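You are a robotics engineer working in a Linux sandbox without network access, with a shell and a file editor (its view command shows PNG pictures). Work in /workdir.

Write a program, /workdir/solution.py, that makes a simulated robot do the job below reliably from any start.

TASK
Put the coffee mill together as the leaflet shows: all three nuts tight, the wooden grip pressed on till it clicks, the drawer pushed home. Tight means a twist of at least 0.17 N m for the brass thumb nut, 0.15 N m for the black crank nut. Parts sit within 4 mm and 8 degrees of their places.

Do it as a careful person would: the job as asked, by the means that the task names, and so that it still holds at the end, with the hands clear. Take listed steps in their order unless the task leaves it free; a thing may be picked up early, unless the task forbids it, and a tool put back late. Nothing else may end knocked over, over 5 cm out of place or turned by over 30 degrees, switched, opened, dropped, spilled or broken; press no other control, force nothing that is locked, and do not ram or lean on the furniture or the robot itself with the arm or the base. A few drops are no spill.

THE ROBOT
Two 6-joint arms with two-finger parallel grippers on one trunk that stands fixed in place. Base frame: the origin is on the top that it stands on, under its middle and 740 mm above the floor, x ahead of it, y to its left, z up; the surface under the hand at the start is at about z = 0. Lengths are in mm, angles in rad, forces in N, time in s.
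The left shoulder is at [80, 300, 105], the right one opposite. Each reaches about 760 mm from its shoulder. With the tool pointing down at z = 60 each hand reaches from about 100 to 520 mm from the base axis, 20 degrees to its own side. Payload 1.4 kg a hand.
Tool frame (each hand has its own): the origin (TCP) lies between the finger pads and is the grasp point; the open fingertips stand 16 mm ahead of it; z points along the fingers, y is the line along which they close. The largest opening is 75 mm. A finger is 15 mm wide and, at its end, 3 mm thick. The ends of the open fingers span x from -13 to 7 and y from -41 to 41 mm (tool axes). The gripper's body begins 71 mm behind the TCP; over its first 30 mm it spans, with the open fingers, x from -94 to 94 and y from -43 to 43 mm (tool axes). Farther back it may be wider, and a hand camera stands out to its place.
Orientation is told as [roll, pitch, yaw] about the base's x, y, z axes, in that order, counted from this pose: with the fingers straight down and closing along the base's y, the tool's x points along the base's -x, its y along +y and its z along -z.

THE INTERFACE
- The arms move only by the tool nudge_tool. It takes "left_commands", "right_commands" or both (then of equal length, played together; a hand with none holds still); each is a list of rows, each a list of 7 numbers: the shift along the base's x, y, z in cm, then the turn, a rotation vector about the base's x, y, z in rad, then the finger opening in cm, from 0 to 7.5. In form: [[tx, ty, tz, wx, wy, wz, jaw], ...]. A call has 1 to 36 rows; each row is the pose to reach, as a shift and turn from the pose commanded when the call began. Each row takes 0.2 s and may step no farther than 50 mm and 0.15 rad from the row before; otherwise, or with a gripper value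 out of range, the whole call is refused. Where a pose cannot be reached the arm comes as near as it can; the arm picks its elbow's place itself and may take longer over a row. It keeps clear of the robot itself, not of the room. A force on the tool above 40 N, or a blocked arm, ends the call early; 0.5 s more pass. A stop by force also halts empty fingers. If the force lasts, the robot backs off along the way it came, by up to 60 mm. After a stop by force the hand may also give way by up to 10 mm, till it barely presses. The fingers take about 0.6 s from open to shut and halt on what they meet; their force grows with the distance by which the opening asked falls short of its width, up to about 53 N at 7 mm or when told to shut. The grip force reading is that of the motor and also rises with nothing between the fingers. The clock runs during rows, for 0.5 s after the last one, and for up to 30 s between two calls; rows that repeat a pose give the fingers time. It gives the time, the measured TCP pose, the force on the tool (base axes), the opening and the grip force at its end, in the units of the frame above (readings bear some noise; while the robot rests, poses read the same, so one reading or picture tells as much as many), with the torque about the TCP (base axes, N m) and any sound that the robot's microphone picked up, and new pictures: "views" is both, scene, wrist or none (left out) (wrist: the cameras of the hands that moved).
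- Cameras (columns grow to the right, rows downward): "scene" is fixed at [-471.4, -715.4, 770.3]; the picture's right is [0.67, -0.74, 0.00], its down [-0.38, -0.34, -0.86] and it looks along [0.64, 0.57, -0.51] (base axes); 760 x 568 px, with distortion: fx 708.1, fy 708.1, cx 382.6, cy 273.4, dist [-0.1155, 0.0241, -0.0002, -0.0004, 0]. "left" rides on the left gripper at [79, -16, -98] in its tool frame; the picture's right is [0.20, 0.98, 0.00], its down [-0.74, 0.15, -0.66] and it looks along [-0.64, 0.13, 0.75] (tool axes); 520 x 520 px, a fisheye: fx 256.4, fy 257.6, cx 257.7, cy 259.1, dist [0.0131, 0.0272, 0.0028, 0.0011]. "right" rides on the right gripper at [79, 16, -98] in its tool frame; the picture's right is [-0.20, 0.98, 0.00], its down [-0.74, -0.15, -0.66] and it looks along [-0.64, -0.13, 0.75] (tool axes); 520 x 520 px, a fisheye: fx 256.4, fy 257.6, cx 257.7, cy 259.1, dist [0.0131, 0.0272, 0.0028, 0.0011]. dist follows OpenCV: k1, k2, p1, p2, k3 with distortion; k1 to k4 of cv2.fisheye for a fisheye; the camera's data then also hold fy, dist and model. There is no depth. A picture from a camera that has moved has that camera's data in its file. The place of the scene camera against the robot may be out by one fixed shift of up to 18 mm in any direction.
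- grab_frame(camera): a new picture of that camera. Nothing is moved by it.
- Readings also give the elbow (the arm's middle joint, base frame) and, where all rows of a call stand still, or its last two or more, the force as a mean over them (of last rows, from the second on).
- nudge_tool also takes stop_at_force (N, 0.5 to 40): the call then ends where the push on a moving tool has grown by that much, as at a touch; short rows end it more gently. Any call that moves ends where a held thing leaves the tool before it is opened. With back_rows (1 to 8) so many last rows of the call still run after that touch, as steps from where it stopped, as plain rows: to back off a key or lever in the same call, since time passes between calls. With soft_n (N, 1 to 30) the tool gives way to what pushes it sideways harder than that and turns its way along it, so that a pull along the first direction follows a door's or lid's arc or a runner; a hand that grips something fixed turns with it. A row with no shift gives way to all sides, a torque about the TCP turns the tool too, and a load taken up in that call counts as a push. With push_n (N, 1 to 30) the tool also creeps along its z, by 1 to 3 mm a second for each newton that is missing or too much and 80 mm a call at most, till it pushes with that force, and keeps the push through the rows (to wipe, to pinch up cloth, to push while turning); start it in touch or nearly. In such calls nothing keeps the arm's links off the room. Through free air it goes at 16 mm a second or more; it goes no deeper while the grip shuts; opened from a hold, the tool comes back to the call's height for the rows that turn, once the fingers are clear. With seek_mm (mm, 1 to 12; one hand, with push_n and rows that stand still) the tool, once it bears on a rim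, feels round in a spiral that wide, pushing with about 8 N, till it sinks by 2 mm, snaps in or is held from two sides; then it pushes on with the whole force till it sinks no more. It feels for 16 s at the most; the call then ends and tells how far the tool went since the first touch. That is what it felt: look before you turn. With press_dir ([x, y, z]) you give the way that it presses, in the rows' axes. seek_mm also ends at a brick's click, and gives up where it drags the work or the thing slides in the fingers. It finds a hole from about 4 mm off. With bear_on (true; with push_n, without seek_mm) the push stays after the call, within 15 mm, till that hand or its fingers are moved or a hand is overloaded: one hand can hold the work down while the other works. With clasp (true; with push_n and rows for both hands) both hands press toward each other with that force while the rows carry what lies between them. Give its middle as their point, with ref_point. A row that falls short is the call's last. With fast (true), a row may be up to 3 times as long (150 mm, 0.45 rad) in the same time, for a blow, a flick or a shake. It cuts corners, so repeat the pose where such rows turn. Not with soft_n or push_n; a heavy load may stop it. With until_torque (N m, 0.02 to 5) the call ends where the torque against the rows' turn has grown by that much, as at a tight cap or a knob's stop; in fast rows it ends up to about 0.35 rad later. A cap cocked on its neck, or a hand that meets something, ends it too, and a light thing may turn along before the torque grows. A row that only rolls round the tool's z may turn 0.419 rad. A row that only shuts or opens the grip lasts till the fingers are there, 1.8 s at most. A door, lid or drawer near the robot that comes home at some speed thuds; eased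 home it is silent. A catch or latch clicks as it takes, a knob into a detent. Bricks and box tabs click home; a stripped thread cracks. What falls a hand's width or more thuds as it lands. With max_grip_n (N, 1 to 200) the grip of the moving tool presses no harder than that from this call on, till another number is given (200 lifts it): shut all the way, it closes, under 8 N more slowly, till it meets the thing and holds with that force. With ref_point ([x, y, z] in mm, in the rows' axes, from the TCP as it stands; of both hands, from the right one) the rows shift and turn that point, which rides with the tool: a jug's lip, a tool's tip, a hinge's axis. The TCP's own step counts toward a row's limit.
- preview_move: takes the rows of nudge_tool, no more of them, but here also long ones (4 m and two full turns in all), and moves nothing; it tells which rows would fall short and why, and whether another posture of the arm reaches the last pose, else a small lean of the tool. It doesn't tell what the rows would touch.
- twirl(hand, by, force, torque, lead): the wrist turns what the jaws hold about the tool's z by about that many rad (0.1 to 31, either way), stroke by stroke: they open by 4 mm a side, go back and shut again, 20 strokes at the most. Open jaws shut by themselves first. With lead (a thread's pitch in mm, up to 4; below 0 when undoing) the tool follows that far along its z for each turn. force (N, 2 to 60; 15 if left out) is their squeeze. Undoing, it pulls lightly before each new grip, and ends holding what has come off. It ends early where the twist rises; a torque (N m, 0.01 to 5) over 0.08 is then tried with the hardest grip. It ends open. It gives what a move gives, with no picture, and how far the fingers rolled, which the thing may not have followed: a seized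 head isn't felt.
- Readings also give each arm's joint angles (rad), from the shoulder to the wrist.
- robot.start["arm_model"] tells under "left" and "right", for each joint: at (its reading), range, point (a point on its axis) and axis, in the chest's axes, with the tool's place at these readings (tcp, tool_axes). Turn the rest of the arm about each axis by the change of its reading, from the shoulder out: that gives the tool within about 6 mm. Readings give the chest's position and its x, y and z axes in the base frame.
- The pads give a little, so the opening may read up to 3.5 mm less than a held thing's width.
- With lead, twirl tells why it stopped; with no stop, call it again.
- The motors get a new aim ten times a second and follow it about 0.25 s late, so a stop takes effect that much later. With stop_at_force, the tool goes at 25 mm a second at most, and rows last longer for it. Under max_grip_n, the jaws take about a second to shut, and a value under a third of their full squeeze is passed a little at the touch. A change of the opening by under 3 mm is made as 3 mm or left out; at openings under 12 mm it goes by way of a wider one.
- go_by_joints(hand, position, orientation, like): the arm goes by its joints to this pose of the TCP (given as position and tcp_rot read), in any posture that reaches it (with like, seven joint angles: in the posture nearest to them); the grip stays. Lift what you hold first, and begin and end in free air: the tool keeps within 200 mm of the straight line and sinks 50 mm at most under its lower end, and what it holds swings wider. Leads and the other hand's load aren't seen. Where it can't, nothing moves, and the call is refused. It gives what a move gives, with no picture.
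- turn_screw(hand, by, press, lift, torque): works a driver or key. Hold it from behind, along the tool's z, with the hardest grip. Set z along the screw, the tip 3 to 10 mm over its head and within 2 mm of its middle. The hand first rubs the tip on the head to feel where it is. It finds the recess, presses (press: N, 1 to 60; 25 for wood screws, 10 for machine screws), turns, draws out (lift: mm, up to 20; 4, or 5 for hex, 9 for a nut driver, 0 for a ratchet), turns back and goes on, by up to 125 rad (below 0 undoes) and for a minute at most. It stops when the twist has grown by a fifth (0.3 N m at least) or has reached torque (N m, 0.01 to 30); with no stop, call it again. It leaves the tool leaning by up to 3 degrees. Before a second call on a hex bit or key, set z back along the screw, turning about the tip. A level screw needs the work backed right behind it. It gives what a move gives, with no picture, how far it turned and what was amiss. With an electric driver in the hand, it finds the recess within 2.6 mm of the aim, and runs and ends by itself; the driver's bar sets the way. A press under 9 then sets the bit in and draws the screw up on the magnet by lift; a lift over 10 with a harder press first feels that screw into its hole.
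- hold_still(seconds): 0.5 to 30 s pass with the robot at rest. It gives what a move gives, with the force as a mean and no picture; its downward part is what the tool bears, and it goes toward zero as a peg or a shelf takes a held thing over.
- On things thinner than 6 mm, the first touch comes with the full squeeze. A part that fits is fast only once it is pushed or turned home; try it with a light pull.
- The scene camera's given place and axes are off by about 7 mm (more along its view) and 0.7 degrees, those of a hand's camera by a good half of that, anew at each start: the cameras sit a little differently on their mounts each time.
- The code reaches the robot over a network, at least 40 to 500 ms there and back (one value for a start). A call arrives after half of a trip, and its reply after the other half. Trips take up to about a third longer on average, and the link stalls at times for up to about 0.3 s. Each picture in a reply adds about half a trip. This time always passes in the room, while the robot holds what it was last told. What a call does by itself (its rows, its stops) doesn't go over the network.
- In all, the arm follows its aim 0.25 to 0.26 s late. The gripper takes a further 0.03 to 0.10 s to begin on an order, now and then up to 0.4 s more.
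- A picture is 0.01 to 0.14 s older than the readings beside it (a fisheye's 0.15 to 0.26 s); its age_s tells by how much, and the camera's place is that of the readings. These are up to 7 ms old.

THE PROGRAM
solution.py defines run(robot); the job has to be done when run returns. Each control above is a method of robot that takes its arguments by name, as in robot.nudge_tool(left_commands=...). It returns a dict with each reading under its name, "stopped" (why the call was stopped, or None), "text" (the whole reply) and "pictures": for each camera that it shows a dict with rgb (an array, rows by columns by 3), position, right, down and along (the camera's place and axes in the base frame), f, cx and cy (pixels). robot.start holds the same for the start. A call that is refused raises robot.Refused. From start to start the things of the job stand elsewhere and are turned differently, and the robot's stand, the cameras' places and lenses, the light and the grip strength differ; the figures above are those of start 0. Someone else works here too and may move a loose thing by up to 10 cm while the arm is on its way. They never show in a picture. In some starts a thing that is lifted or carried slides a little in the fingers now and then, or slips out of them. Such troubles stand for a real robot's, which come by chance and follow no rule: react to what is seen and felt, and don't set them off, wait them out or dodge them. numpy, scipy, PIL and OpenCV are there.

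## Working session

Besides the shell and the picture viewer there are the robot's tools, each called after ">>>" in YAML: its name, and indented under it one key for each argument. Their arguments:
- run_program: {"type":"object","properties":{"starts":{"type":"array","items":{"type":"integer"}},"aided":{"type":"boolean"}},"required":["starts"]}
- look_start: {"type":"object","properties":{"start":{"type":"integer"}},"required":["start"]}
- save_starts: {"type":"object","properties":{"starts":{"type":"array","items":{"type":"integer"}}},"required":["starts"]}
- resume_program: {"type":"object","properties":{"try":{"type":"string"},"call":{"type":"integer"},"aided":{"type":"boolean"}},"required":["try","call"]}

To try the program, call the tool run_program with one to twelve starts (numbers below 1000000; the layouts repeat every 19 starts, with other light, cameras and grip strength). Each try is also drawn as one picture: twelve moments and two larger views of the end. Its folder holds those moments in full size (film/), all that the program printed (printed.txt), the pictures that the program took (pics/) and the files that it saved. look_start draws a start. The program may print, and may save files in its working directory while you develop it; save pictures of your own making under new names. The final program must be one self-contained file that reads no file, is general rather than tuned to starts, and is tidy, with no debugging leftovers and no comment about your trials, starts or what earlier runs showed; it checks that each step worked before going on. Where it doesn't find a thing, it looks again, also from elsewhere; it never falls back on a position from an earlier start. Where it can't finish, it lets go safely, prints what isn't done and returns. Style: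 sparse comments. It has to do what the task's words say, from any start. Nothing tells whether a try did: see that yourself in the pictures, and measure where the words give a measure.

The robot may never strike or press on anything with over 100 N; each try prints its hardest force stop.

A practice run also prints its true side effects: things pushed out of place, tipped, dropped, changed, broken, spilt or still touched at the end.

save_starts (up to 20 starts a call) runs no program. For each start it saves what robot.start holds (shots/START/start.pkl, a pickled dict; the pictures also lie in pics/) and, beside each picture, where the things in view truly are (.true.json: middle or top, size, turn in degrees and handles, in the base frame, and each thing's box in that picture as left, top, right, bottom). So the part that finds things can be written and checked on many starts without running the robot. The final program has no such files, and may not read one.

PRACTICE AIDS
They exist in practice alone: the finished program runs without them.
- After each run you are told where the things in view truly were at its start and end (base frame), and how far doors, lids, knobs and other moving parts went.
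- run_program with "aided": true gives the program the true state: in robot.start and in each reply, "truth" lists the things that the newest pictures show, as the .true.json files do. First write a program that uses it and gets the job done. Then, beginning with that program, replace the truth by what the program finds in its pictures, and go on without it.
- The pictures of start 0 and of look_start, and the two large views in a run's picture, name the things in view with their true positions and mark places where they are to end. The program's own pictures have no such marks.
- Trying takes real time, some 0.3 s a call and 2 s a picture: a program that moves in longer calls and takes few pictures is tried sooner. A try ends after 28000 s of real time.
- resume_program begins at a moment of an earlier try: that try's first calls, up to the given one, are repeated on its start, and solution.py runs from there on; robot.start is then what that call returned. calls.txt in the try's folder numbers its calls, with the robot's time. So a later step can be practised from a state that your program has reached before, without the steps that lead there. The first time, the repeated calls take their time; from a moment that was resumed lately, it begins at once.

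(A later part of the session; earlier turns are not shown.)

```bash
cd /workdir; ls dev; wc -l dev/*.py solution.py
```

```text
arm.py
ba.py
build.py
calib.py
cam.py
col.pkl
dev.py
ex4.py
fb.py
find.py
finger.pkl
handle.py
job.py
kin.py
lg
modules.txt
mont.py
objs0.pkl
off.py
old
parts.py
plan.py
plot.py
shp.py
solids.py
survey.py
t1.py
t10.py
t10b.py
t11.py
t12.py
t13.py
t14.py
t15.py
t2.py
t3.py
t4.py
t5.py
t6.py
t7.py
t8.py
t9.py
tools.py
view.py
wb.py
wb0.pkl
wb1.pkl
wb2.pkl
wb2.py
world.py
x1.py
x2.py
    298 dev/arm.py
     57 dev/ba.py
     11 dev/build.py
    108 dev/calib.py
     37 dev/cam.py
     62 dev/dev.py
     25 dev/ex4.py
     31 dev/fb.py
    205 dev/find.py
    134 dev/handle.py
    292 dev/job.py
    115 dev/kin.py
     18 dev/mont.py
     44 dev/off.py
    121 dev/parts.py
    156 dev/plan.py
     16 dev/plot.py
     52 dev/shp.py
    147 dev/solids.py
    235 dev/survey.py
     10 dev/t1.py
      6 dev/t10.py
      6 dev/t10b.py
     10 dev/t11.py
      9 dev/t12.py
     15 dev/t13.py
     29 dev/t14.py
      7 dev/t15.py
     28 dev/t2.py
     52 dev/t3.py
     13 dev/t4.py
     13 dev/t5.py
     20 dev/t6.py
     22 dev/t7.py
      9 dev/t8.py
     22 dev/t9.py
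     36 dev/tools.py
    157 dev/view.py
     53 dev/wb.py
     22 dev/wb2.py
     67 dev/world.py
      4 dev/x1.py
     14 dev/x2.py
   2165 solution.py
   4953 total
```

```bash
cd /workdir/dev; cat job.py; cat x1.py
```

```text
# Each part's seat on the mill: its height, the heights above it at which the part must be lined up,
# and how far above it the part is let go.
Seat = namedtuple('Seat', 'height gates short')
SEATS = dict(
    ring=Seat(83.9, [4], 0), spindle=Seat(62, [38, 9], 0), hopper=Seat(83.5, [89, 44, 13], 0), nut=Seat(88.7, [8.3], 5.8),
    bush=Seat(125.8, [47, 25, 9], 0), cover=Seat(135.6, [37, 6], 0), crank=Seat(150.3, [22], 10), washer=Seat(162.5, [10], 4.5),
    cap=Seat(165.3, [7], 4.5), grip=Seat(11, [17], 0))
CRANK_ARM = 85.2
PITCH = 1.0
SEATED = vec(0.7, 0.7, 4, 0.05, 0.05, 0.05)


class Job(Handler):
    def seat(self, name):
        T = pose(p=UP * SEATS[kind(name)].height)
        if name == 'grip':
            return self.world.things['crank'] @ shifted(T, (CRANK_ARM, 0, 0))
        if name == 'hopper':
            T = T @ pose(rz(np.pi / 4))
        if kind(name) == 'nut':
            T = shifted(T, STUDS[int(name[3]) - 1])
        return self.world.things['body'] @ T

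    def height(self, arm):
        return arm.part[2, 3] - self.seat(arm.held)[2, 3]

    def bring(self, name, turns=(0,), extra=lambda arm, T, grasp, obstacles: 0):
        """Fetches a part to just above its seat. Returns the arm, and the hand's pose for each height above it."""
        sort, (_, gates, short) = kind(name), SEATS[kind(name)]
        lowest = short if name == 'washer' else 0

        def planner(start):
            obstacles = Obstacles(self.scene(name))
            goals = [self.seat(name) @ pose(rz(turn), UP * lowest) for turn in turns]

            def cost(arm, T, grasp):
                place = place_cost(arm, T, grasp.width, obstacles, UP * (gates[0] + 14 - lowest))
                return place and total([place, extra(arm, T, grasp, obstacles)])

            return plan_carry(self.arms, sort, start, grasps(sort), lambda g: [T for goal in goals for T in spun(sort, goal, g.pose)],
                              cost, obstacles)

        plan = self.fetch(name, planner)
        arm, spin = plan.arm, pose(rz(heading_of(inv(self.seat(name)) @ plan.place @ inv(plan.grasp.pose))))

        def aim(height):
            return shifted(self.seat(name) @ spin @ arm.grasp, UP * height)

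        self.go(arm, aim(gates[0] + 14), boards=False)
        return arm, aim

    def line_up(self, arm, aim, height, rounds=4):
        """Comes down to a height above the seat, correcting sideways by what the pictures show."""
        for above in (3, 1.5, 0.5, 0)[-rounds:]:
            arm.line(aim(height + above), 4, look=True)
            self.observe(arm, False, 0.3)
            off = change(aim(height), arm.tool)
            #D note('   off', off)
            if np.hypot(*off[:2]) < 0.7:
                break

    def lower(self, arm, by, force=7):
        stop = arm.slide(shifted(arm.tool, -by * UP), 2, stop_at_force=force)
        #D note('   down', bool(stop), arm.part[:3, 3] - self.seat(arm.held)[:3, 3], arm.get('contact_force'))
        return stop

    def seek(self, arm):
        arm.stay(push_n=6, seek_mm=4, press_dir=[0, 0, -1])
        #D note('   seek', arm.reply['stopped'], [v for k, v in arm.reply.items() if 'touch' in k], arm.part[:3, 3] - self.seat(arm.held)[:3, 3], arm.get('contact_force'))
        arm.play([vec(0, 0, 2, 0, 0, 0)])

    def insert(self, arm, aim, gates, end):
        """Lowers the held part through its gates, feeling for the opening where it is held up."""
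        for gate, goal in zip(gates, [g + 4 for g in gates[1:]] + [end]):
            for attempt in range(3):
                self.line_up(arm, aim, gate + 2, 4 if gate == gates[0] or attempt else 2)
                beyond = 3 * (goal == end)
                self.lower(arm, self.height(arm) - goal + beyond)
                if self.height(arm) > goal + 2.2:
                    self.seek(arm)
                    self.lower(arm, max(self.height(arm) - goal + beyond, 1))
                if self.height(arm) < goal + 2.2:
                    break
                arm.line(aim(gate + 7), 4, look=True)
                self.observe(arm, False, search=True)
            else:
                raise Trouble(f'the {LABELS[kind(arm.held)]} does not go down')

    def let_go(self, arm, height=0.0):
        """Leaves the held part on the mill and checks that it is at that height above its seat."""
        name = arm.held
        seat = self.seat(name)
        self.world.mark_fitted(name, seat @ pose(rz(heading_of(inv(seat) @ arm.part)), UP * height))
        arm.release(4)
        self.check(arm, name, height)

    def check(self, arm, name, height=0.0):
        arm.line(shifted(arm.tool, UP * 30), 7, look=True)
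        score = self.observe(arm, False, **{name: SEATED}).score[name]
        off = change(self.seat(name), self.world.things[name])[:3] - UP * height
        #D note('check', name, score, off, np.degrees(tilt_of(self.world.things[name])), [t[:4] for t in truth(self, TRUE[kind(name)]) if t[0][2] > 60])

    def put_on(self, name):
        arm, aim = self.bring(name)
        self.insert(arm, aim, SEATS[name].gates, SEATS[name].short + 3 * (name == 'washer'))
        self.let_go(arm)

    def start_nut(self, name):
        """Sets a nut on its thread and gives it a first turn."""
        _, gates, short = SEATS[kind(name)]

        def stroke(arm, T, grasp, obstacles):
            angle = span(arm, shifted(T, short * UP), self.seat(name)[:3, 3], grasp.width, obstacles, -2.4)
            return 5 / angle if angle > 0.95 else None

        arm, aim = self.bring(name, extra=stroke)
        self.line_up(arm, aim, gates[0] + 2)
        self.lower(arm, self.height(arm) - short + 3)
        self.seek(arm)
        centre = self.seat(name)[:3, 3]
        angle = span(arm, aim(short), centre, arm.gap, self.obstacles(arm), -2.4)
        arm.swing(centre, -angle, 0.5, until_torque=0.12)
        #D note('   first stroke', angle, arm.reply['stopped'], arm.part[:3, 3] - centre, arm.get('contact_force'))
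        self.let_go(arm, short)

    def tighten(self, name, torque, plan):
        """Screws a nut down stroke by stroke, till two firm strokes in a row have met the torque."""
        arm, width, stroke, world = plan.arm, plan.grasp.width, plan.cost, self.world
        hold = inv(self.seat(name)) @ plan.place
        arm.jaw = opened(width)
        self.go(arm, shifted(plan.place, 35 * UP), boards=False, **{name: SEATED})
        height = np.clip(world.things[name][2, 3] - self.seat(name)[2, 3], 0, 7)
        arm.line(shifted(self.seat(name) @ hold, (height + 10) * UP), look=True)
        self.observe(arm, False, **{name: SEATED * 0.5})
        centre, start, firm, met = self.seat(name)[:3, 3], self.seat(name) @ hold, False, 0
        #D note('tighten', name, arm.side, stroke, plan.grasp.tilt, height)
        arm.line(shifted(start, height * UP), 4)
        for _ in range(int(56 / stroke) + 8):
            arm.settle(shifted(start, height * UP), 2.0, 1)
            arm.set_jaw(0, 60 if firm else 15)
            if abs(arm.gap - width) > 4:
                raise Trouble(f'the fingers missed the {LABELS[kind(name)]}')
            if firm:
                stop = arm.swing(centre, -min(stroke, 1.1), step=0.028, until_torque=torque)
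            else:
                stop = arm.swing(centre, -stroke, stroke / 2 / np.pi * PITCH + 0.6, until_torque=0.14)
            angle = wrap(heading_of(start @ inv(arm.tool)) - stroke / 2) + stroke / 2
            #D note('   turn', _, firm, stop and stop[:60], angle, (arm.tool @ inv(plan.grasp.pose))[:3, 3] - centre, arm.get('contact_force'), arm.get('torque')[2], arm.gap)
            arm.set_jaw(opened(width))
            met = met + 1 if firm and stop and 'torque' in stop else 0
            if met == 2:
                world.mark_fitted(name, self.seat(name))
                return self.check(arm, name)
            #D if stop: arm.snap(); note('   true', [t[:4] for t in truth(self, TRUE[kind(name)]) + truth(self, 'mill crank') if t[0][2] > 60])
            firm, height = bool(stop), max(height - angle / 2 / np.pi * PITCH, 0)
            arm.trace([turned(shifted(start, height * UP), -a, centre) for a in np.linspace(angle, 0, int(abs(angle) / 0.11) + 2)[1:]])
        raise Trouble(f'the {LABELS[kind(name)]} does not come tight')

    def screw_on_nut(self, name):
        if name not in self.world.fitted:
            self.start_nut(name)
        plan = plan_strokes(self.arms, 'nut', self.seat(name), Obstacles(self.scene(name)))
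        if plan.cost < 0.5:
            raise Trouble('no hand can turn the thumb nut')
        self.use(plan.arm)
        self.tighten(name, 0.3, plan)

    def far_side(self):
        """The heading from the spindle toward the shoulder that is farther from it."""
        centre = self.seat('crank')[:3, 3]
        x, y, _ = shoulder(self.other(self.nearest(centre)).side) - centre
        return np.arctan2(y, x + 130)

    def put_on_crank(self):
        """Rests the crank on the spindle's square, and turns it till it drops on."""
        _, gates, short = SEATS['crank']
        centre, quarter = self.seat('crank')[:3, 3], 1.75

        def swing(arm, T, grasp, obstacles):
            if span(arm, shifted(T, 3 * UP), centre, grasp.width, obstacles, -quarter) == quarter:
                return 3 * wrap(heading_of(T @ inv(grasp.pose)) - quarter - self.far_side()) ** 2

        arm, aim = self.bring('crank', np.arange(24) * np.pi / 12, swing)
        self.insert(arm, aim, gates, short)
        arm.swing(self.seat('crank')[:3, 3], -quarter, step=0.05, push_n=4, press_dir=[0, 0, -1])
        #D note('   swung', self.height(arm))
        arm.play([vec(0, 0, 1.5, 0, 0, 0)])
        self.lower(arm, max(self.height(arm), 0) + 3)
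        if self.height(arm) > 3:
            raise Trouble("the crank does not drop onto the spindle's square")
        self.let_go(arm)

    def find_crank(self):
        """Looks which way the crank points."""
        world, centre = self.world, self.seat('crank')[:3, 3]
        view = self.look_at(self.nearest(centre), centre + 10 * UP, far=230)
        world.turn_crank(crank_turn(view, world))

    def fork(self, arm, crank, obstacles):
        """The best pose for open fingers on both sides of the crank's end."""
        def cost(option):
            T, price = option
            return total([price, *(strain(arm, backed(T, by), [30], obstacles, 1.5) for by in (0, 45))])

        frames = [(hand_frame(np.pi + yaw, tilt), 3 * yaw ** 2 + 3 * (tilt - 1.5) ** 2)
                  for yaw in (0, -0.3, 0.3, -0.55, 0.55) for tilt in (0.7, 0.95, 1.2, 1.45)]
        _, best = cheapest([(backed(crank @ pose(R, (CRANK_ARM, 0, 7)), 2), price) for R, price in frames], cost)
        return best and best[0]

    def plan_cap(self):
        plans = []
        for arm in self.arms:
            T = self.fork(arm, self.world.things['crank'], Obstacles(self.scene()))
            if T is not None:
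                obstacles = Obstacles(self.scene('cap') + arm.bulk(arm.solve(T), 30))
                plans.append((plan_strokes([self.other(arm)], 'cap', self.seat('cap'), obstacles), arm, T))
        return max((p for p in plans if p[0].cost > 1.3), key=lambda p: p[0].cost, default=None)

    def screw_on_cap(self):
        world = self.world
        if 'cap' not in world.fitted:
            self.start_nut('cap')
        self.find_crank()
        found = self.plan_cap()
        if found is None:
            self.turn_crank(self.far_side())
            found = self.plan_cap()
        if found is None:
            raise Trouble('no hand can hold the crank while the other turns its nut')
        plan, helper, T = found
        fork = inv(world.things['crank']) @ T
        self.use(helper).jaw = 44
        self.go(helper, backed(T, 45), boards=False)
        helper.jaw = 28
        helper.line(backed(world.things['crank'] @ fork, 25))
        helper.line(world.things['crank'] @ fork, 4)
        self.tighten('cap', 0.28, plan)
        self.park(plan.arm)
        helper.set_jaw(44)
        helper.line(backed(helper.tool, 45))

    def turn_crank(self, heading):
        """Takes the crank by its end and turns it, in as many goes as it takes."""
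        world = self.world
        for _ in range(6):
            crank, centre = world.things['crank'], self.seat('crank')[:3, 3]
            angle = wrap(heading - heading_of(crank))
            #D note('turn crank', np.degrees(angle))
            if abs(angle) < 0.05:
                return
            name = 'grip' if 'grip' in world.fitted else 'crank'
            point, width = ((CRANK_ARM, 0, 35), 28.8) if name == 'grip' else ((CRANK_ARM, 0, 20), 7.9)
            obstacles = Obstacles(self.scene('crank', 'grip'))

            def cost(option):
                arm, T = option
                place = place_cost(arm, T, opened(width), obstacles, 40 * UP)
                return place and place + 12 * (abs(angle) - span(arm, T, centre, width, obstacles, angle))

            poses = [backed(crank @ pose(hand_frame(yaw, tilt), point), 11) for yaw in np.arange(18) * np.pi / 9 for tilt in (0.3, 0.55, 0.8, 1.05)]
            _, best = cheapest([(arm, T) for arm in self.arms for T in poses], cost)
            if best is None:
                break
            arm, T = best
            hold, turn = inv(crank) @ T, np.sign(angle) * span(arm, T, centre, width, obstacles, angle)
            self.use(arm).jaw = opened(width, 10)
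            self.go(arm, shifted(T, 40 * UP), boards=False)
            arm.line(world.things['crank'] @ hold, 5)
            arm.set_jaw(0, 12)
            start = arm.tool
            arm.swing(self.seat('crank')[:3, 3], turn, step=0.07, stop_at_force=20)
            world.turn_crank(heading_of(arm.tool @ inv(start)))
            arm.set_jaw(opened(width))
            arm.line(shifted(arm.tool, 40 * UP), 7, look=True)
            self.observe(arm, False)
        raise Trouble('the crank could not be turned')

    def press_on_grip(self):
        self.find_crank()
        arm, aim = self.bring('grip')
        self.insert(arm, aim, SEATS['grip'].gates, 6)
        #D checkpoint(self, 'gripon')
        #D arm.set_jaw(0, 60)
        #D for f in (10, 15, 20, 25, 30):
        #D     arm.stay(push_n=f, press_dir=[0, 0, -1]); arm.play([np.zeros(6)] * 6, push_n=f, press_dir=[0, 0, -1]); arm.snap()
        #D     note('press', f, self.height(arm), arm.get('contact_force'), [t[:4] for t in truth(self, 'grip') + truth(self, 'body')])
        #D arm.play([vec(0, 0, 6, 0, 0, 0)])
        self.let_go(arm)


def run(robot):
    job = Job(robot)
def _run(robot):
    job = resumed(Job(robot)); robot = job.robot; w = job.world
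    job.screw_on_cap(); checkpoint(job, 'capdone')
    job.press_on_grip(); checkpoint(job, 'gripdone')
```

>>> resume_program:
  try: "025_start3"
  call: 467
  aided: true

```text
start 3: the program ran to its end; ended at 1406 s after 26 calls; force stops 0; side effects: none; picture: runs/026_start3/film.png
truly, at the start (base frame, mm): coffee mill body middle [269.0, 71.0, 49.0], turned -93.0 degrees; ring burr middle [225.0, 187.0, 16.0], turned 28.0 degrees; burr spindle middle [230.0, 295.0, 64.0], turned -90.0 degrees; copper hopper middle [360.0, 247.0, 34.0], turned 150.0 degrees; spindle bush middle [185.0, -182.0, 17.0], turned -90.0 degrees; hopper cover middle [277.0, -110.0, 15.0], turned -90.0 degrees; mill crank middle [340.0, -177.0, 23.0], turned -90.0 degrees; brass washer middle [280.0, -245.0, 18.0], turned -90.0 degrees; grounds drawer middle [172.0, 389.0, 30.0], turned 175.0 degrees; brass thumb nut middle [342.0, -51.0, 18.0], turned -25.0 degrees; brass thumb nut middle [227.0, -184.0, 18.0], turned 37.0 degrees; black crank nut middle [282.0, -46.0, 20.0], turned -9.0 degrees; wooden crank grip middle [406.0, -174.0, 13.0], turned -83.0 degrees; table football ball middle [354.0, -357.0, 22.0], turned 106.0 degrees; small ball dish middle [354.0, -357.0, 10.0], turned -74.0 degrees; burr board middle [280.0, 300.0, 17.0], turned -90.0 degrees
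truly, at the end (base frame, mm): coffee mill body middle [268.0, 72.0, 49.0], turned -93.0 degrees; burr spindle middle [268.0, 72.0, 118.0], turned -158.0 degrees; copper hopper middle [268.0, 72.0, 110.0], turned 132.0 degrees; spindle bush middle [268.0, 72.0, 135.0], turned -78.0 degrees; hopper cover middle [268.0, 73.0, 143.0], turned -76.0 degrees; mill crank middle [284.0, 32.0, 162.0], turned -68.0 degrees; brass washer middle [267.0, 71.0, 164.0], turned -47.0 degrees; grounds drawer middle [172.0, 389.0, 30.0], turned 175.0 degrees; brass thumb nut middle [223.0, 121.0, 99.0], turned 142.0 degrees; brass thumb nut middle [313.0, 23.0, 98.0], turned 98.0 degrees; black crank nut middle [423.0, 50.0, 12.0], turned -137.0 degrees; wooden crank grip middle [406.0, -174.0, 13.0], turned -83.0 degrees; crank board middle [280.0, -160.0, 10.0], turned -90.0 degrees; coffee mill leaflet middle [568.0, 74.0, 133.0], turned -91.0 degrees; burr board middle [280.0, 300.0, 17.0], turned -90.0 degrees; table football ball middle [354.0, -357.0, 22.0], turned 106.0 degrees
  File "solution.py", line 2041, in screw_on_cap
    self.tighten('cap', 0.28, plan)
    ~~~~~~~~~~~~^^^^^^^^^^^^^^^^^^^
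  File "solution.py", line 1946, in tighten
    raise Trouble(f'the fingers missed the {LABELS[kind(name)]}')
<run_path>.Trouble: the fingers missed the crank nut
```

```bash
cd /workdir/dev; cat arm.py handle.py
```

```text
class Trouble(Exception):
    """A step did not go as planned."""


def finger_balls():
    z = vec(16, 11, -12, -54, -71)
    far, inner, outer = vec(-2, -7, -29, -66, -94), vec(0, 0, 1, 3.5, 4), vec(3, 3.5, 7.5, 25, 25)
    balls = []
    for h in (14.3, 9.5, 4, -2, -9, -17, -26, -36, -47, -59, -68):
        x0, y0, y1 = (np.interp(-h, -z, a) for a in (far, inner, outer))
        r = (y1 - y0) / 2
        for x in np.linspace(x0 + r, 7 - r * 0.8, int((7 - x0) / (r + 4)) + 1):
            balls.append((x, y0 + r, h, r))
    return np.array(balls)


FINGER_BALLS = finger_balls()
PALM_BALLS = np.array([(x, y, -84, 16) for x in (-72, -44, -14, -4) for y in (-48, -24, 0, 24, 48)]
                      + [(-44, 0, z, 35) for z in (-110, -140, -170)] + [(-80, 0, -112, 24)])
JOINT_PLAY = vec(2, 3, 3, 9, 8, 10) / 1000
CALIBRATION_SPREAD = np.r_[0.01, 0.01, [0.045] * 4, 14, 4, 7, [0.008] * 3, 0.003, 0.007, 0.01, 0.015, [1.0] * 3, [0.005] * 3]


def carry(T, balls):
    return np.c_[apply(T, balls[:, :3]), balls[:, 3]]


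def skeleton(side, q):
    """Points on the joints' axes and the axes, from the base out."""
    A, foot = rz(q[0]), shoulder(side)
    hub = foot + 20 * A[:, 0]
    elbow = hub + A @ ry(q[1]) @ vec(0, 0, 264)
    pitch = elbow + A @ ry(q[1] + q[2]) @ vec(-60, 0, 245)
    B = A @ ry(q[1] + q[2] + q[3])
    return np.array([foot, hub, elbow, pitch, pitch + 74 * B[:, 2]]), np.array([UP, A[:, 1], A[:, 1], A[:, 1], B[:, 0]])


def weight_torques(side, q):
    points, axes = skeleton(side, q)
    masses = vec(1.3, 1.0, 0.45, 1.1)
    middles = np.vstack([(points[1:4] + points[2:5]) / 2, apply(forward(side, q), (-38, 0, -120))])
    moments = np.cumsum((masses[:, None] * middles)[::-1], 0)[::-1] - np.cumsum(masses[::-1])[::-1, None] * points[1:]
    return 9.81e-3 * (moments[:, 0] * axes[1:, 1] - moments[:, 1] * axes[1:, 0])


def real_pose(side, q, theta, torques=None):
    """Where the tool really is at these readings: joint offsets, base error, sag and tool error."""
    q = q + theta[:6]
    q[1:5] += theta[12:16] * (weight_torques(side, q - theta[:6]) if torques is None else torques)
    return moved(forward(side, q) @ pose(rot(theta[19:22]), theta[16:19]), theta[6:12], shoulder(side))


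def apart(A, B):
    return np.linalg.norm(A[:3, 3] - B[:3, 3]), np.linalg.norm(rotvec(A[:3, :3] @ B[:3, :3].T))


def shifted(T, d):
    return pose(T[:3, :3], T[:3, 3] + d)


def change(A, B):
    return np.r_[B[:3, 3] - A[:3, 3], rotvec(B[:3, :3] @ A[:3, :3].T)]


class Arm:
    """One arm. All moves are made as changes from where the tool is read to be."""

    def __init__(self, robot, side, readings):
        self.robot, self.side, self.readings = robot, side, readings
        self.theta = np.zeros(len(CALIBRATION_SPREAD))
        pictures = readings['pictures']
        #D pictures = pictures if side in pictures else {side: dict(right=(1, 0, 0), down=(0, 1, 0), along=(0, 0, 1), position=(0, 0, 0))}
        self.mount = inv(read_pose(readings, side)) @ camera_pose(pictures[side])
        self.table = np.log([102, 125, 106])
        self.drift, self.lead, self.jaw = np.eye(4), np.zeros(6), 75.0
        self.held, self.grasp, self.width = None, np.eye(4), 0.0
        self.reply, self.fresh = readings, False
        eye = self.mount[:3, 3]
        self.palm = np.vstack([PALM_BALLS, [(*(eye + [4, 0, -8]), 24), (45, eye[1] * 0.7, -120, 12), (15, eye[1] * 0.4, -125, 12)]])

    def get(self, name):
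        return self.readings[f'{self.side}_{name}']

    @property
    def q(self):
        q = inverse(self.side, read_pose(self.readings, self.side))
        return read_joints(self.readings, self.side) if q is None else q

    @property
    def tool(self):
        return self.real(self.q)

    @property
    def part(self):
        return self.tool @ inv(self.grasp)

    @property
    def gap(self):
        return self.get('finger_gap')

    def real(self, q):
        return self.drift @ real_pose(self.side, q, self.theta)

    def solve(self, T):
        """Joint readings at which the tool really is at T, or None."""
        th = self.theta
        base = self.drift @ moved(np.eye(4), th[6:12], shoulder(self.side))
        q = inverse(self.side, inv(base) @ T @ inv(pose(rot(th[19:22]), th[16:19])))
        if q is None:
            return None
        q = q - th[:6]
        q[1:5] -= th[12:16] * weight_torques(self.side, q)
        return q

    def hand_balls(self, T, gap):
        one = FINGER_BALLS + [0, gap / 2, 0, 0]
        return carry(T, np.vstack([one, one * [1, -1, 1, 1], self.palm]))

    def link_balls(self, q):
        p = skeleton(self.side, q)[0]
        return np.c_[np.vstack([np.linspace(p[2], p[3], 6), p[4:]]), [52, 42, 36, 34, 36, 42, 42]]

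    def body_clearance(self, q, hand, obstacles):
        """How far the links keep from the obstacles, and the hand from its own arm."""
        p = skeleton(self.side, q)[0]
        spine = np.vstack([np.linspace(p[0] - [0, 0, 90], p[0], 4), np.linspace(p[1], p[2], 8)[:-2]])
        own = np.linalg.norm(hand[:, None, :3] - spine, axis=2) - hand[:, 3:] - np.r_[[52] * 5, [40] * 5]
        return min(own.min(), obstacles.clearance(self.link_balls(q)))

    def clearance(self, q, obstacles):
        T = self.real(q)
        hand = self.hand_balls(T, self.gap if self.held else self.jaw)
        if self.held:
            hand = np.vstack([hand, carry(T @ inv(self.grasp), load_balls(kind(self.held)))])
        return min(obstacles.clearance(hand), self.body_clearance(q, hand, obstacles))

    def bulk(self, q, gap):
        """The arm as an obstacle for the other one."""
        p = skeleton(self.side, q)[0]
        balls = np.vstack([np.c_[np.linspace(p[1], p[2], 6), [44] * 6], self.link_balls(q), self.hand_balls(self.real(q), gap) + [0, 0, 0, 6]])
        return [post(r, z - r, z + r, x, y) for x, y, z, r in balls] + [post(55, 0, 150, *p[0, :2])]

    def play(self, changes, look=False, **options):
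        """Runs changes of the commanded pose as rows. Returns why it stopped early, or None."""
        before, self.fresh = np.zeros(6), False
        for first in range(0, len(changes), 36):
            rows = [[*map(float, (x[:3] - before[:3]) / 10), *map(float, rotvec(rot(x[3:]) @ rot(-before[3:]))), float(self.jaw / 10)]
                    for x in changes[first:first + 36]]
            views = 'wrist' if look and first + 36 >= len(changes) else 'none'
            reply = self.robot.nudge_tool(**{self.side + '_commands': rows}, views=views, **options)
            self.readings.update(reply)
            self.reply = reply
            if self.held and self.gap < self.width * 0.6:
                name, self.held = self.held, None
                raise Trouble(f'the {LABELS[kind(name)]} slipped out of the fingers')
            if reply['stopped'] or any('out of reach' in key for key in reply):
                return reply['stopped'] or 'out of reach'
            before = changes[first + len(rows) - 1]
        self.fresh = look
        return None

    def follow(self, path, look=False, **options):
        """Runs through joint readings, taking up each joint's play where it turns round."""
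        if min(map(margin, path), default=0) < -0.04:
            raise Trouble(f'the {self.side} arm cannot reach there')
        q, lead = self.q, self.lead
        start, changes = forward(self.side, q + lead), []
        for goal in [step for a, b in zip([q, *path], path) for step in self.between(a, b, 38, 0.12)]:
            lead, q = np.clip(lead + 8 * (goal - q), -JOINT_PLAY, JOINT_PLAY), goal
            changes.append(change(start, forward(self.side, q + lead)))
        stop = self.play(changes + changes[-1:] * look, look, **options)
        self.lead = np.zeros(6) if stop else np.clip(lead + q - self.q, -JOINT_PLAY, JOINT_PLAY)
        return stop

    def trace(self, poses, **options):
        return self.follow([self.solve(T) for T in poses], **options)

    def slide(self, T, stride=10.0, **options):
        """Moves straight to T. Returns why it stopped early, or None."""
        start = self.tool
        x = change(start, T)
        n = int(max(np.linalg.norm(x[:3]) / stride, np.linalg.norm(x[3:]) * 120 / min(stride, 14))) + 1
        return self.trace([moved(start, x * k / n) for k in range(1, n + 1)], **options)

    def line(self, T, stride=10.0, **options):
        stop = self.slide(T, stride, **options)
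        if stop:
            raise Trouble(f'the {self.side} hand was stopped: {stop}')

    def settle(self, T, near=0.8, tries=3):
        for _ in range(tries):
            far, angle = apart(self.tool, T)
            if far > near or angle > 0.03:
                self.line(T)

    def swing(self, centre, angle, sink=0.0, step=0.11, **options):
        """Turns the hand about the upright through a point."""
        start, n = self.tool, int(abs(angle) / step) + 1
        return self.trace([moved(start, vec(0, 0, -sink, 0, 0, angle) * k / n, centre) for k in range(1, n + 1)], **options)

    def stay(self, look=False, **options):
        return self.play([np.zeros(6)] * 2, look, **options)

    def hold(self, name, grasp):
        self.held, self.grasp, self.width = name, grasp, self.gap

    def release(self, room):
        self.held = None
        self.set_jaw(min(self.gap + 2 * room, 75))

    def set_jaw(self, opening, force=None, look=False):
        self.jaw = opening
        self.stay(look, **({'max_grip_n': force} if force else {}))

    def between(self, q0, q1, stride=35.0, swing=0.115):
        n = 1
        while True:
            path = np.linspace(q0, q1, n + 1)
            poses = [forward(self.side, q) for q in path]
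            worst = max(max(d / stride, a / swing) for d, a in map(apart, poses, poses[1:]))
            if worst <= 1:
                return list(path[1:])
            n = max(n + 1, int(n * worst))

    def route(self, goal, obstacles, room=14.0):
        """Joint waypoints to the goal that keep clear, or None."""
        start = self.q
        ends = [min(room, self.clearance(q, obstacles) - 1.5) for q in (start, goal)]
        places = [self.real(q)[:3, 3] for q in (start, goal)]

        def free(a, b):
            n = int(np.abs(b - a) @ [22, 22, 18, 14, 12, 8]) + 2
            for u in sorted(np.linspace(0, 1, n), key=lambda u: abs(u - 0.5)):
                q = a + (b - a) * u
                p = forward(self.side, q)[:3, 3]
                need = min(room, *(e + max(np.linalg.norm(p - c) - 25, 0) / 6 for e, c in zip(ends, places)))
                if self.clearance(q, obstacles) < need:
                    return False
            return True

        def raised(q, up):
            T = shifted(self.real(q), UP * up)
            for tilt in np.arange(0, 0.9, 0.1):
                high = self.solve(pose(rot(-tilt * rz(q[0])[:, 1]) @ T[:3, :3], T[:3, 3]))
                if margin(high) > 0:
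                    return high
            return q

        if free(start, goal):
            return [goal]
        for up0, up1 in ((40, 40), (90, 40), (40, 90), (90, 90), (150, 60), (60, 150), (150, 150), (220, 220)):
            a, b = raised(start, up0), raised(goal, up1)
            if free(start, a) and free(b, goal) and free(a, b):
                return [a, b, goal]
        random = np.random.default_rng(0)
        trees = [[[start]], [[goal]]]
        for k in range(300):
            mine, other = trees[k % 2], trees[1 - k % 2]
            base = mine[random.integers(len(mine))]
            q = raised(base[-1], random.uniform(0, 90)) + random.normal(size=6) * random.choice([0.03, 0.1, 0.3])
            if margin(q) > 0 and free(base[-1], q):
                mine.append(base + [q])
                near = min(other, key=lambda branch: np.abs(branch[-1] - q).sum())
                if free(q, near[-1]):
                    way = mine[-1] + near[::-1]
                    return (way if k % 2 == 0 else way[::-1])[1:]
        return None

    def travel(self, goal, obstacles, look=False):
        way = self.route(goal, obstacles) if margin(goal) > -0.04 else None
        if way is None:
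            raise Trouble(f'there is no free way for the {self.side} arm')
        path = [self.q]
        for q in way:
            path += self.between(path[-1], q)
        stop = self.follow(path[1:-1] + self.between(path[-2], goal, 12, 0.06), look)
        if stop:
            raise Trouble(f'the {self.side} arm was stopped on its way: {stop}')

    def snap(self):
        if not (self.fresh and self.side in self.readings['pictures']):
            self.stay(look=True)
        self.fresh = False
        return self.view()

    def view(self):
        view = View(self.readings['pictures'][self.side], self.tool @ self.mount)
        view.arm, view.q, view.gap = self, self.q, self.gap
        return view

    def prepare(self, view):
        view.C = self.real(view.q) @ self.mount
        view.mask_hand(self.mount, view.gap)
        self.table = view.balance(self.table)
        return view

    def picture(self):
        return self.prepare(self.snap())
SIDE_TILT = dict(cap=96)


class Handler(Lookout):
    """Takes things up, stands them up and passes them from one hand to the other by way of the table."""

    def go(self, arm, T, **free):
        arm.travel(arm.solve(T), self.airspace(arm), look=True)
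        return self.observe(arm, search=bool(arm.held), **free)

    def pick(self, name, plan):
        arm, world, width, sort = self.use(plan.arm), self.world, plan.grasp.width, kind(name)
        was = world.things[name]
        leeway = {name: world.leeway(sort, was) * 0.5}
        arm.jaw = min(width + 36, 75)
        if (self.go(arm, backed(plan.pick, 40), **leeway).score[name] or 0) < 0.27:
            raise Trouble(f'the {LABELS[sort]} is no longer where it was seen')
        T = shifted(plan.pick, middle(name, world.things[name]) - middle(name, was))
        if LOOKS[sort][2]:
            T = world.things[name] @ inv(was) @ plan.pick
        arm.jaw = opened(width)
        arm.line(backed(T, 18))
        if arm.slide(T, 4, stop_at_force=14) and apart(arm.tool, T)[0] > 5:
            raise Trouble(f'the fingers met something on their way to the {LABELS[sort]}')
        arm.settle(T, 2.0, 2)
        arm.set_jaw(0, 40, look=True)
        #D note('gripped', name, arm.gap, width, change(T, arm.tool))
        if not width - 4.5 < arm.gap < width + 2.5:
            raise Trouble(f'the {LABELS[sort]} was missed')
        self.observe(arm, **leeway)
        part = min(spun(sort, world.things.pop(name), np.eye(4), 2), key=lambda U: apart(U @ plan.grasp.pose, arm.tool)[1])
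        grasp = inv(part) @ arm.tool
        arm.hold(name, grasp @ pose(p=(0, apply(inv(grasp), plan.grasp.pose[:3, 3])[1], 0)))
        #D note('in hand', change(inv(plan.grasp.pose), inv(arm.grasp)), apply(inv(arm.tool) @ part, plan.grasp.pose[:3, 3])[1])
        arm.line(shifted(arm.tool, UP * 45), 8)
        return arm

    def put_down(self, arm, T, spot):
        name = arm.held
        self.go(arm, shifted(T, 45 * UP))
        T = set_on(kind(name), T, arm.grasp, spot)
        arm.line(shifted(T, 8 * UP), 8)
        arm.slide(shifted(T, -2 * UP), 2, stop_at_force=6)
        #D note('put down', name, change(T, arm.tool), np.degrees(tilt_of(arm.part)))
        if arm.tool[2, 3] > T[2, 3] + 9:
            raise Trouble(f'something lies where the {LABELS[kind(name)]} was to be put down')
        self.world.things[name] = tidy(name, arm.part)
        arm.release(5)
        arm.line(shifted(arm.tool, 45 * UP), 8)

    def spots(self, name, near):
        """Level, open places on the boards and between them, the best first."""
        world, radius = self.world, SHAPES[kind(name)].radius
        grid = columns((150, world.boards[0][1, 3] - 90), (430, world.boards[1][1, 3] + 90), 15).reshape(-1, 3)
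        grid[:, 2] = world.support(grid)
        around = grid[:, None] + (radius + 14) * np.array([rz(a)[:, 0] for a in np.arange(8) * np.pi / 4])
        grid = grid[np.ptp(world.support(around), axis=1) == 0]
        room = Obstacles(self.scene(name)).distances(grid + 12 * UP, slice(3, None)).min(0) - radius
        tall = Obstacles(world.bulk(name)).distances(grid + 70 * UP).min(0)
        cost = np.linalg.norm(grid - near, axis=1) / 200 + (55 / np.maximum(room, 1)) ** 2 + (90 / np.maximum(tall, 1)) ** 2
        found = []
        for k in np.argsort(cost):
            if room[k] > 18 and all(np.linalg.norm(grid[k] - spot) > 55 for spot in found):
                found.append(grid[k])
        return found[:14]

    def plan_shift(self, name, start, rest, spot, arms=None, choices=None):
        """A carry that leaves the part on the spot, resting at a tilt (degrees)."""
        sort, obstacles = kind(name), Obstacles(self.scene(name))

        def off(T, grasp):
            return abs(np.degrees(tilt_of(T @ inv(grasp.pose))) - rest)

        def ends(grasp):
            level = grasp.tilt - np.sign(grasp.tilt) * rest
            tilts = {np.sign(level) * max(abs(level) - lean, 0) for lean in ((0, 7, 14) if abs(level) > 30 else (0,))}
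            return [set_on(sort, pose(hand_frame(yaw, np.radians(tilt))), grasp.pose, spot)
                    for tilt in tilts if -52 < tilt < 56 for yaw in np.arange(18) * np.pi / 9]

        def cost(arm, T, grasp):
            place = place_cost(arm, T, grasp.width, obstacles, 45 * UP)
            return place and place + (off(T, grasp) / 12) ** 2

        choices = choices or grasps(sort, range(-175, 180, 5), (8, 11))
        return plan_carry(arms or self.arms, sort, start, choices, ends, cost, obstacles)

    def shift(self, name, ending):
        """Carries a part one stage nearer to standing where the ending's hand can take it."""
        sort, start, obstacles = kind(name), self.world.things[name], Obstacles(self.scene(name))
        tilt, spots = np.degrees(tilt_of(start)), self.spots(name, middle(name, start))
        side = SIDE_TILT.get(sort, 90)

        def handy(spot):
            stands = [flat(*spot[:2], yaw, spot[2]) for yaw in np.radians(np.arange(0, LOOKS[sort][2] or 1, 45))]
            return any(best_pick(ending.arm, sort, T, ending.grasp, obstacles)[0] for T in stands)

        good = [spot for spot in spots if handy(spot)]
        tries = [(side, spots[:5])] if tilt > 125 else [(0, good[:4]), (0, spots[:3] if tilt > 30 else [])]
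        tries.append((tilt, [spot for spot in self.spots(name, vec(280, start[1, 3] / 2, 0))
                             if np.linalg.norm(spot - middle(name, start)) > 35][:5]))
        for rest, places in tries:
            for spot in places:
                plan = self.plan_shift(name, start, rest, spot)
                if plan:
                    #D note('shift', name, tilt, '->', rest, plan.arm.side, spot, plan.grasp.tilt, plan.cost, np.degrees(np.arccos(-plan.pick[2, 2])), np.degrees(np.arccos(-plan.place[2, 2])), np.degrees(tilt_of(plan.place @ inv(plan.grasp.pose))))
                    return self.put_down(self.pick(name, plan), plan.place, spot)
        raise Trouble(f'the {LABELS[sort]} lies where it cannot be taken')

    def fetch(self, name, planner):
        """Takes a part up as planner(start) plans, once it lies so that there is such a plan."""
        for _ in range(7):
            plan = planner(self.locate(name))
            if plan:
                #D note('plan', name, plan.arm.side, plan.cost, np.degrees(np.arccos(-plan.pick[2, 2])), np.degrees(np.arccos(-plan.place[2, 2])), plan.grasp.pose[:3, 3])
                self.pick(name, plan)
                return plan
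            ending = planner(None)
            if ending is None:
                raise Trouble(f'no hand can bring the {LABELS[kind(name)]} to its place')
            self.shift(name, ending)
        raise Trouble(f'the {LABELS[kind(name)]} could not be stood up')

    def lay_aside(self, arm):
        """Puts down whatever the hand holds."""
        name, tilt = arm.held, np.degrees(tilt_of(pose(arm.grasp[:3, :3] @ DOWN)))
        sort, obstacles = kind(name), Obstacles(self.scene())
        for spot in self.spots(name, arm.tool[:3, 3] * [1, 1, 0]):
            upright = [set_on(sort, pose(rz(yaw)) @ arm.grasp, arm.grasp, spot) for yaw in np.arange(18) * np.pi / 9]
            plain = [set_on(sort, pose(hand_frame(yaw, lean)), arm.grasp, spot) for yaw in np.arange(18) * np.pi / 9 for lean in (0.2, 0.6)]
            for ends in (upright, plain)[:1 + (tilt > 35)]:
                _, T = cheapest(ends, lambda T: place_cost(arm, T, arm.gap, obstacles, 45 * UP))
                if T is not None:
                    return self.put_down(arm, T, spot)
        raise Trouble(f'there is no place to put the {LABELS[sort]} down')
```

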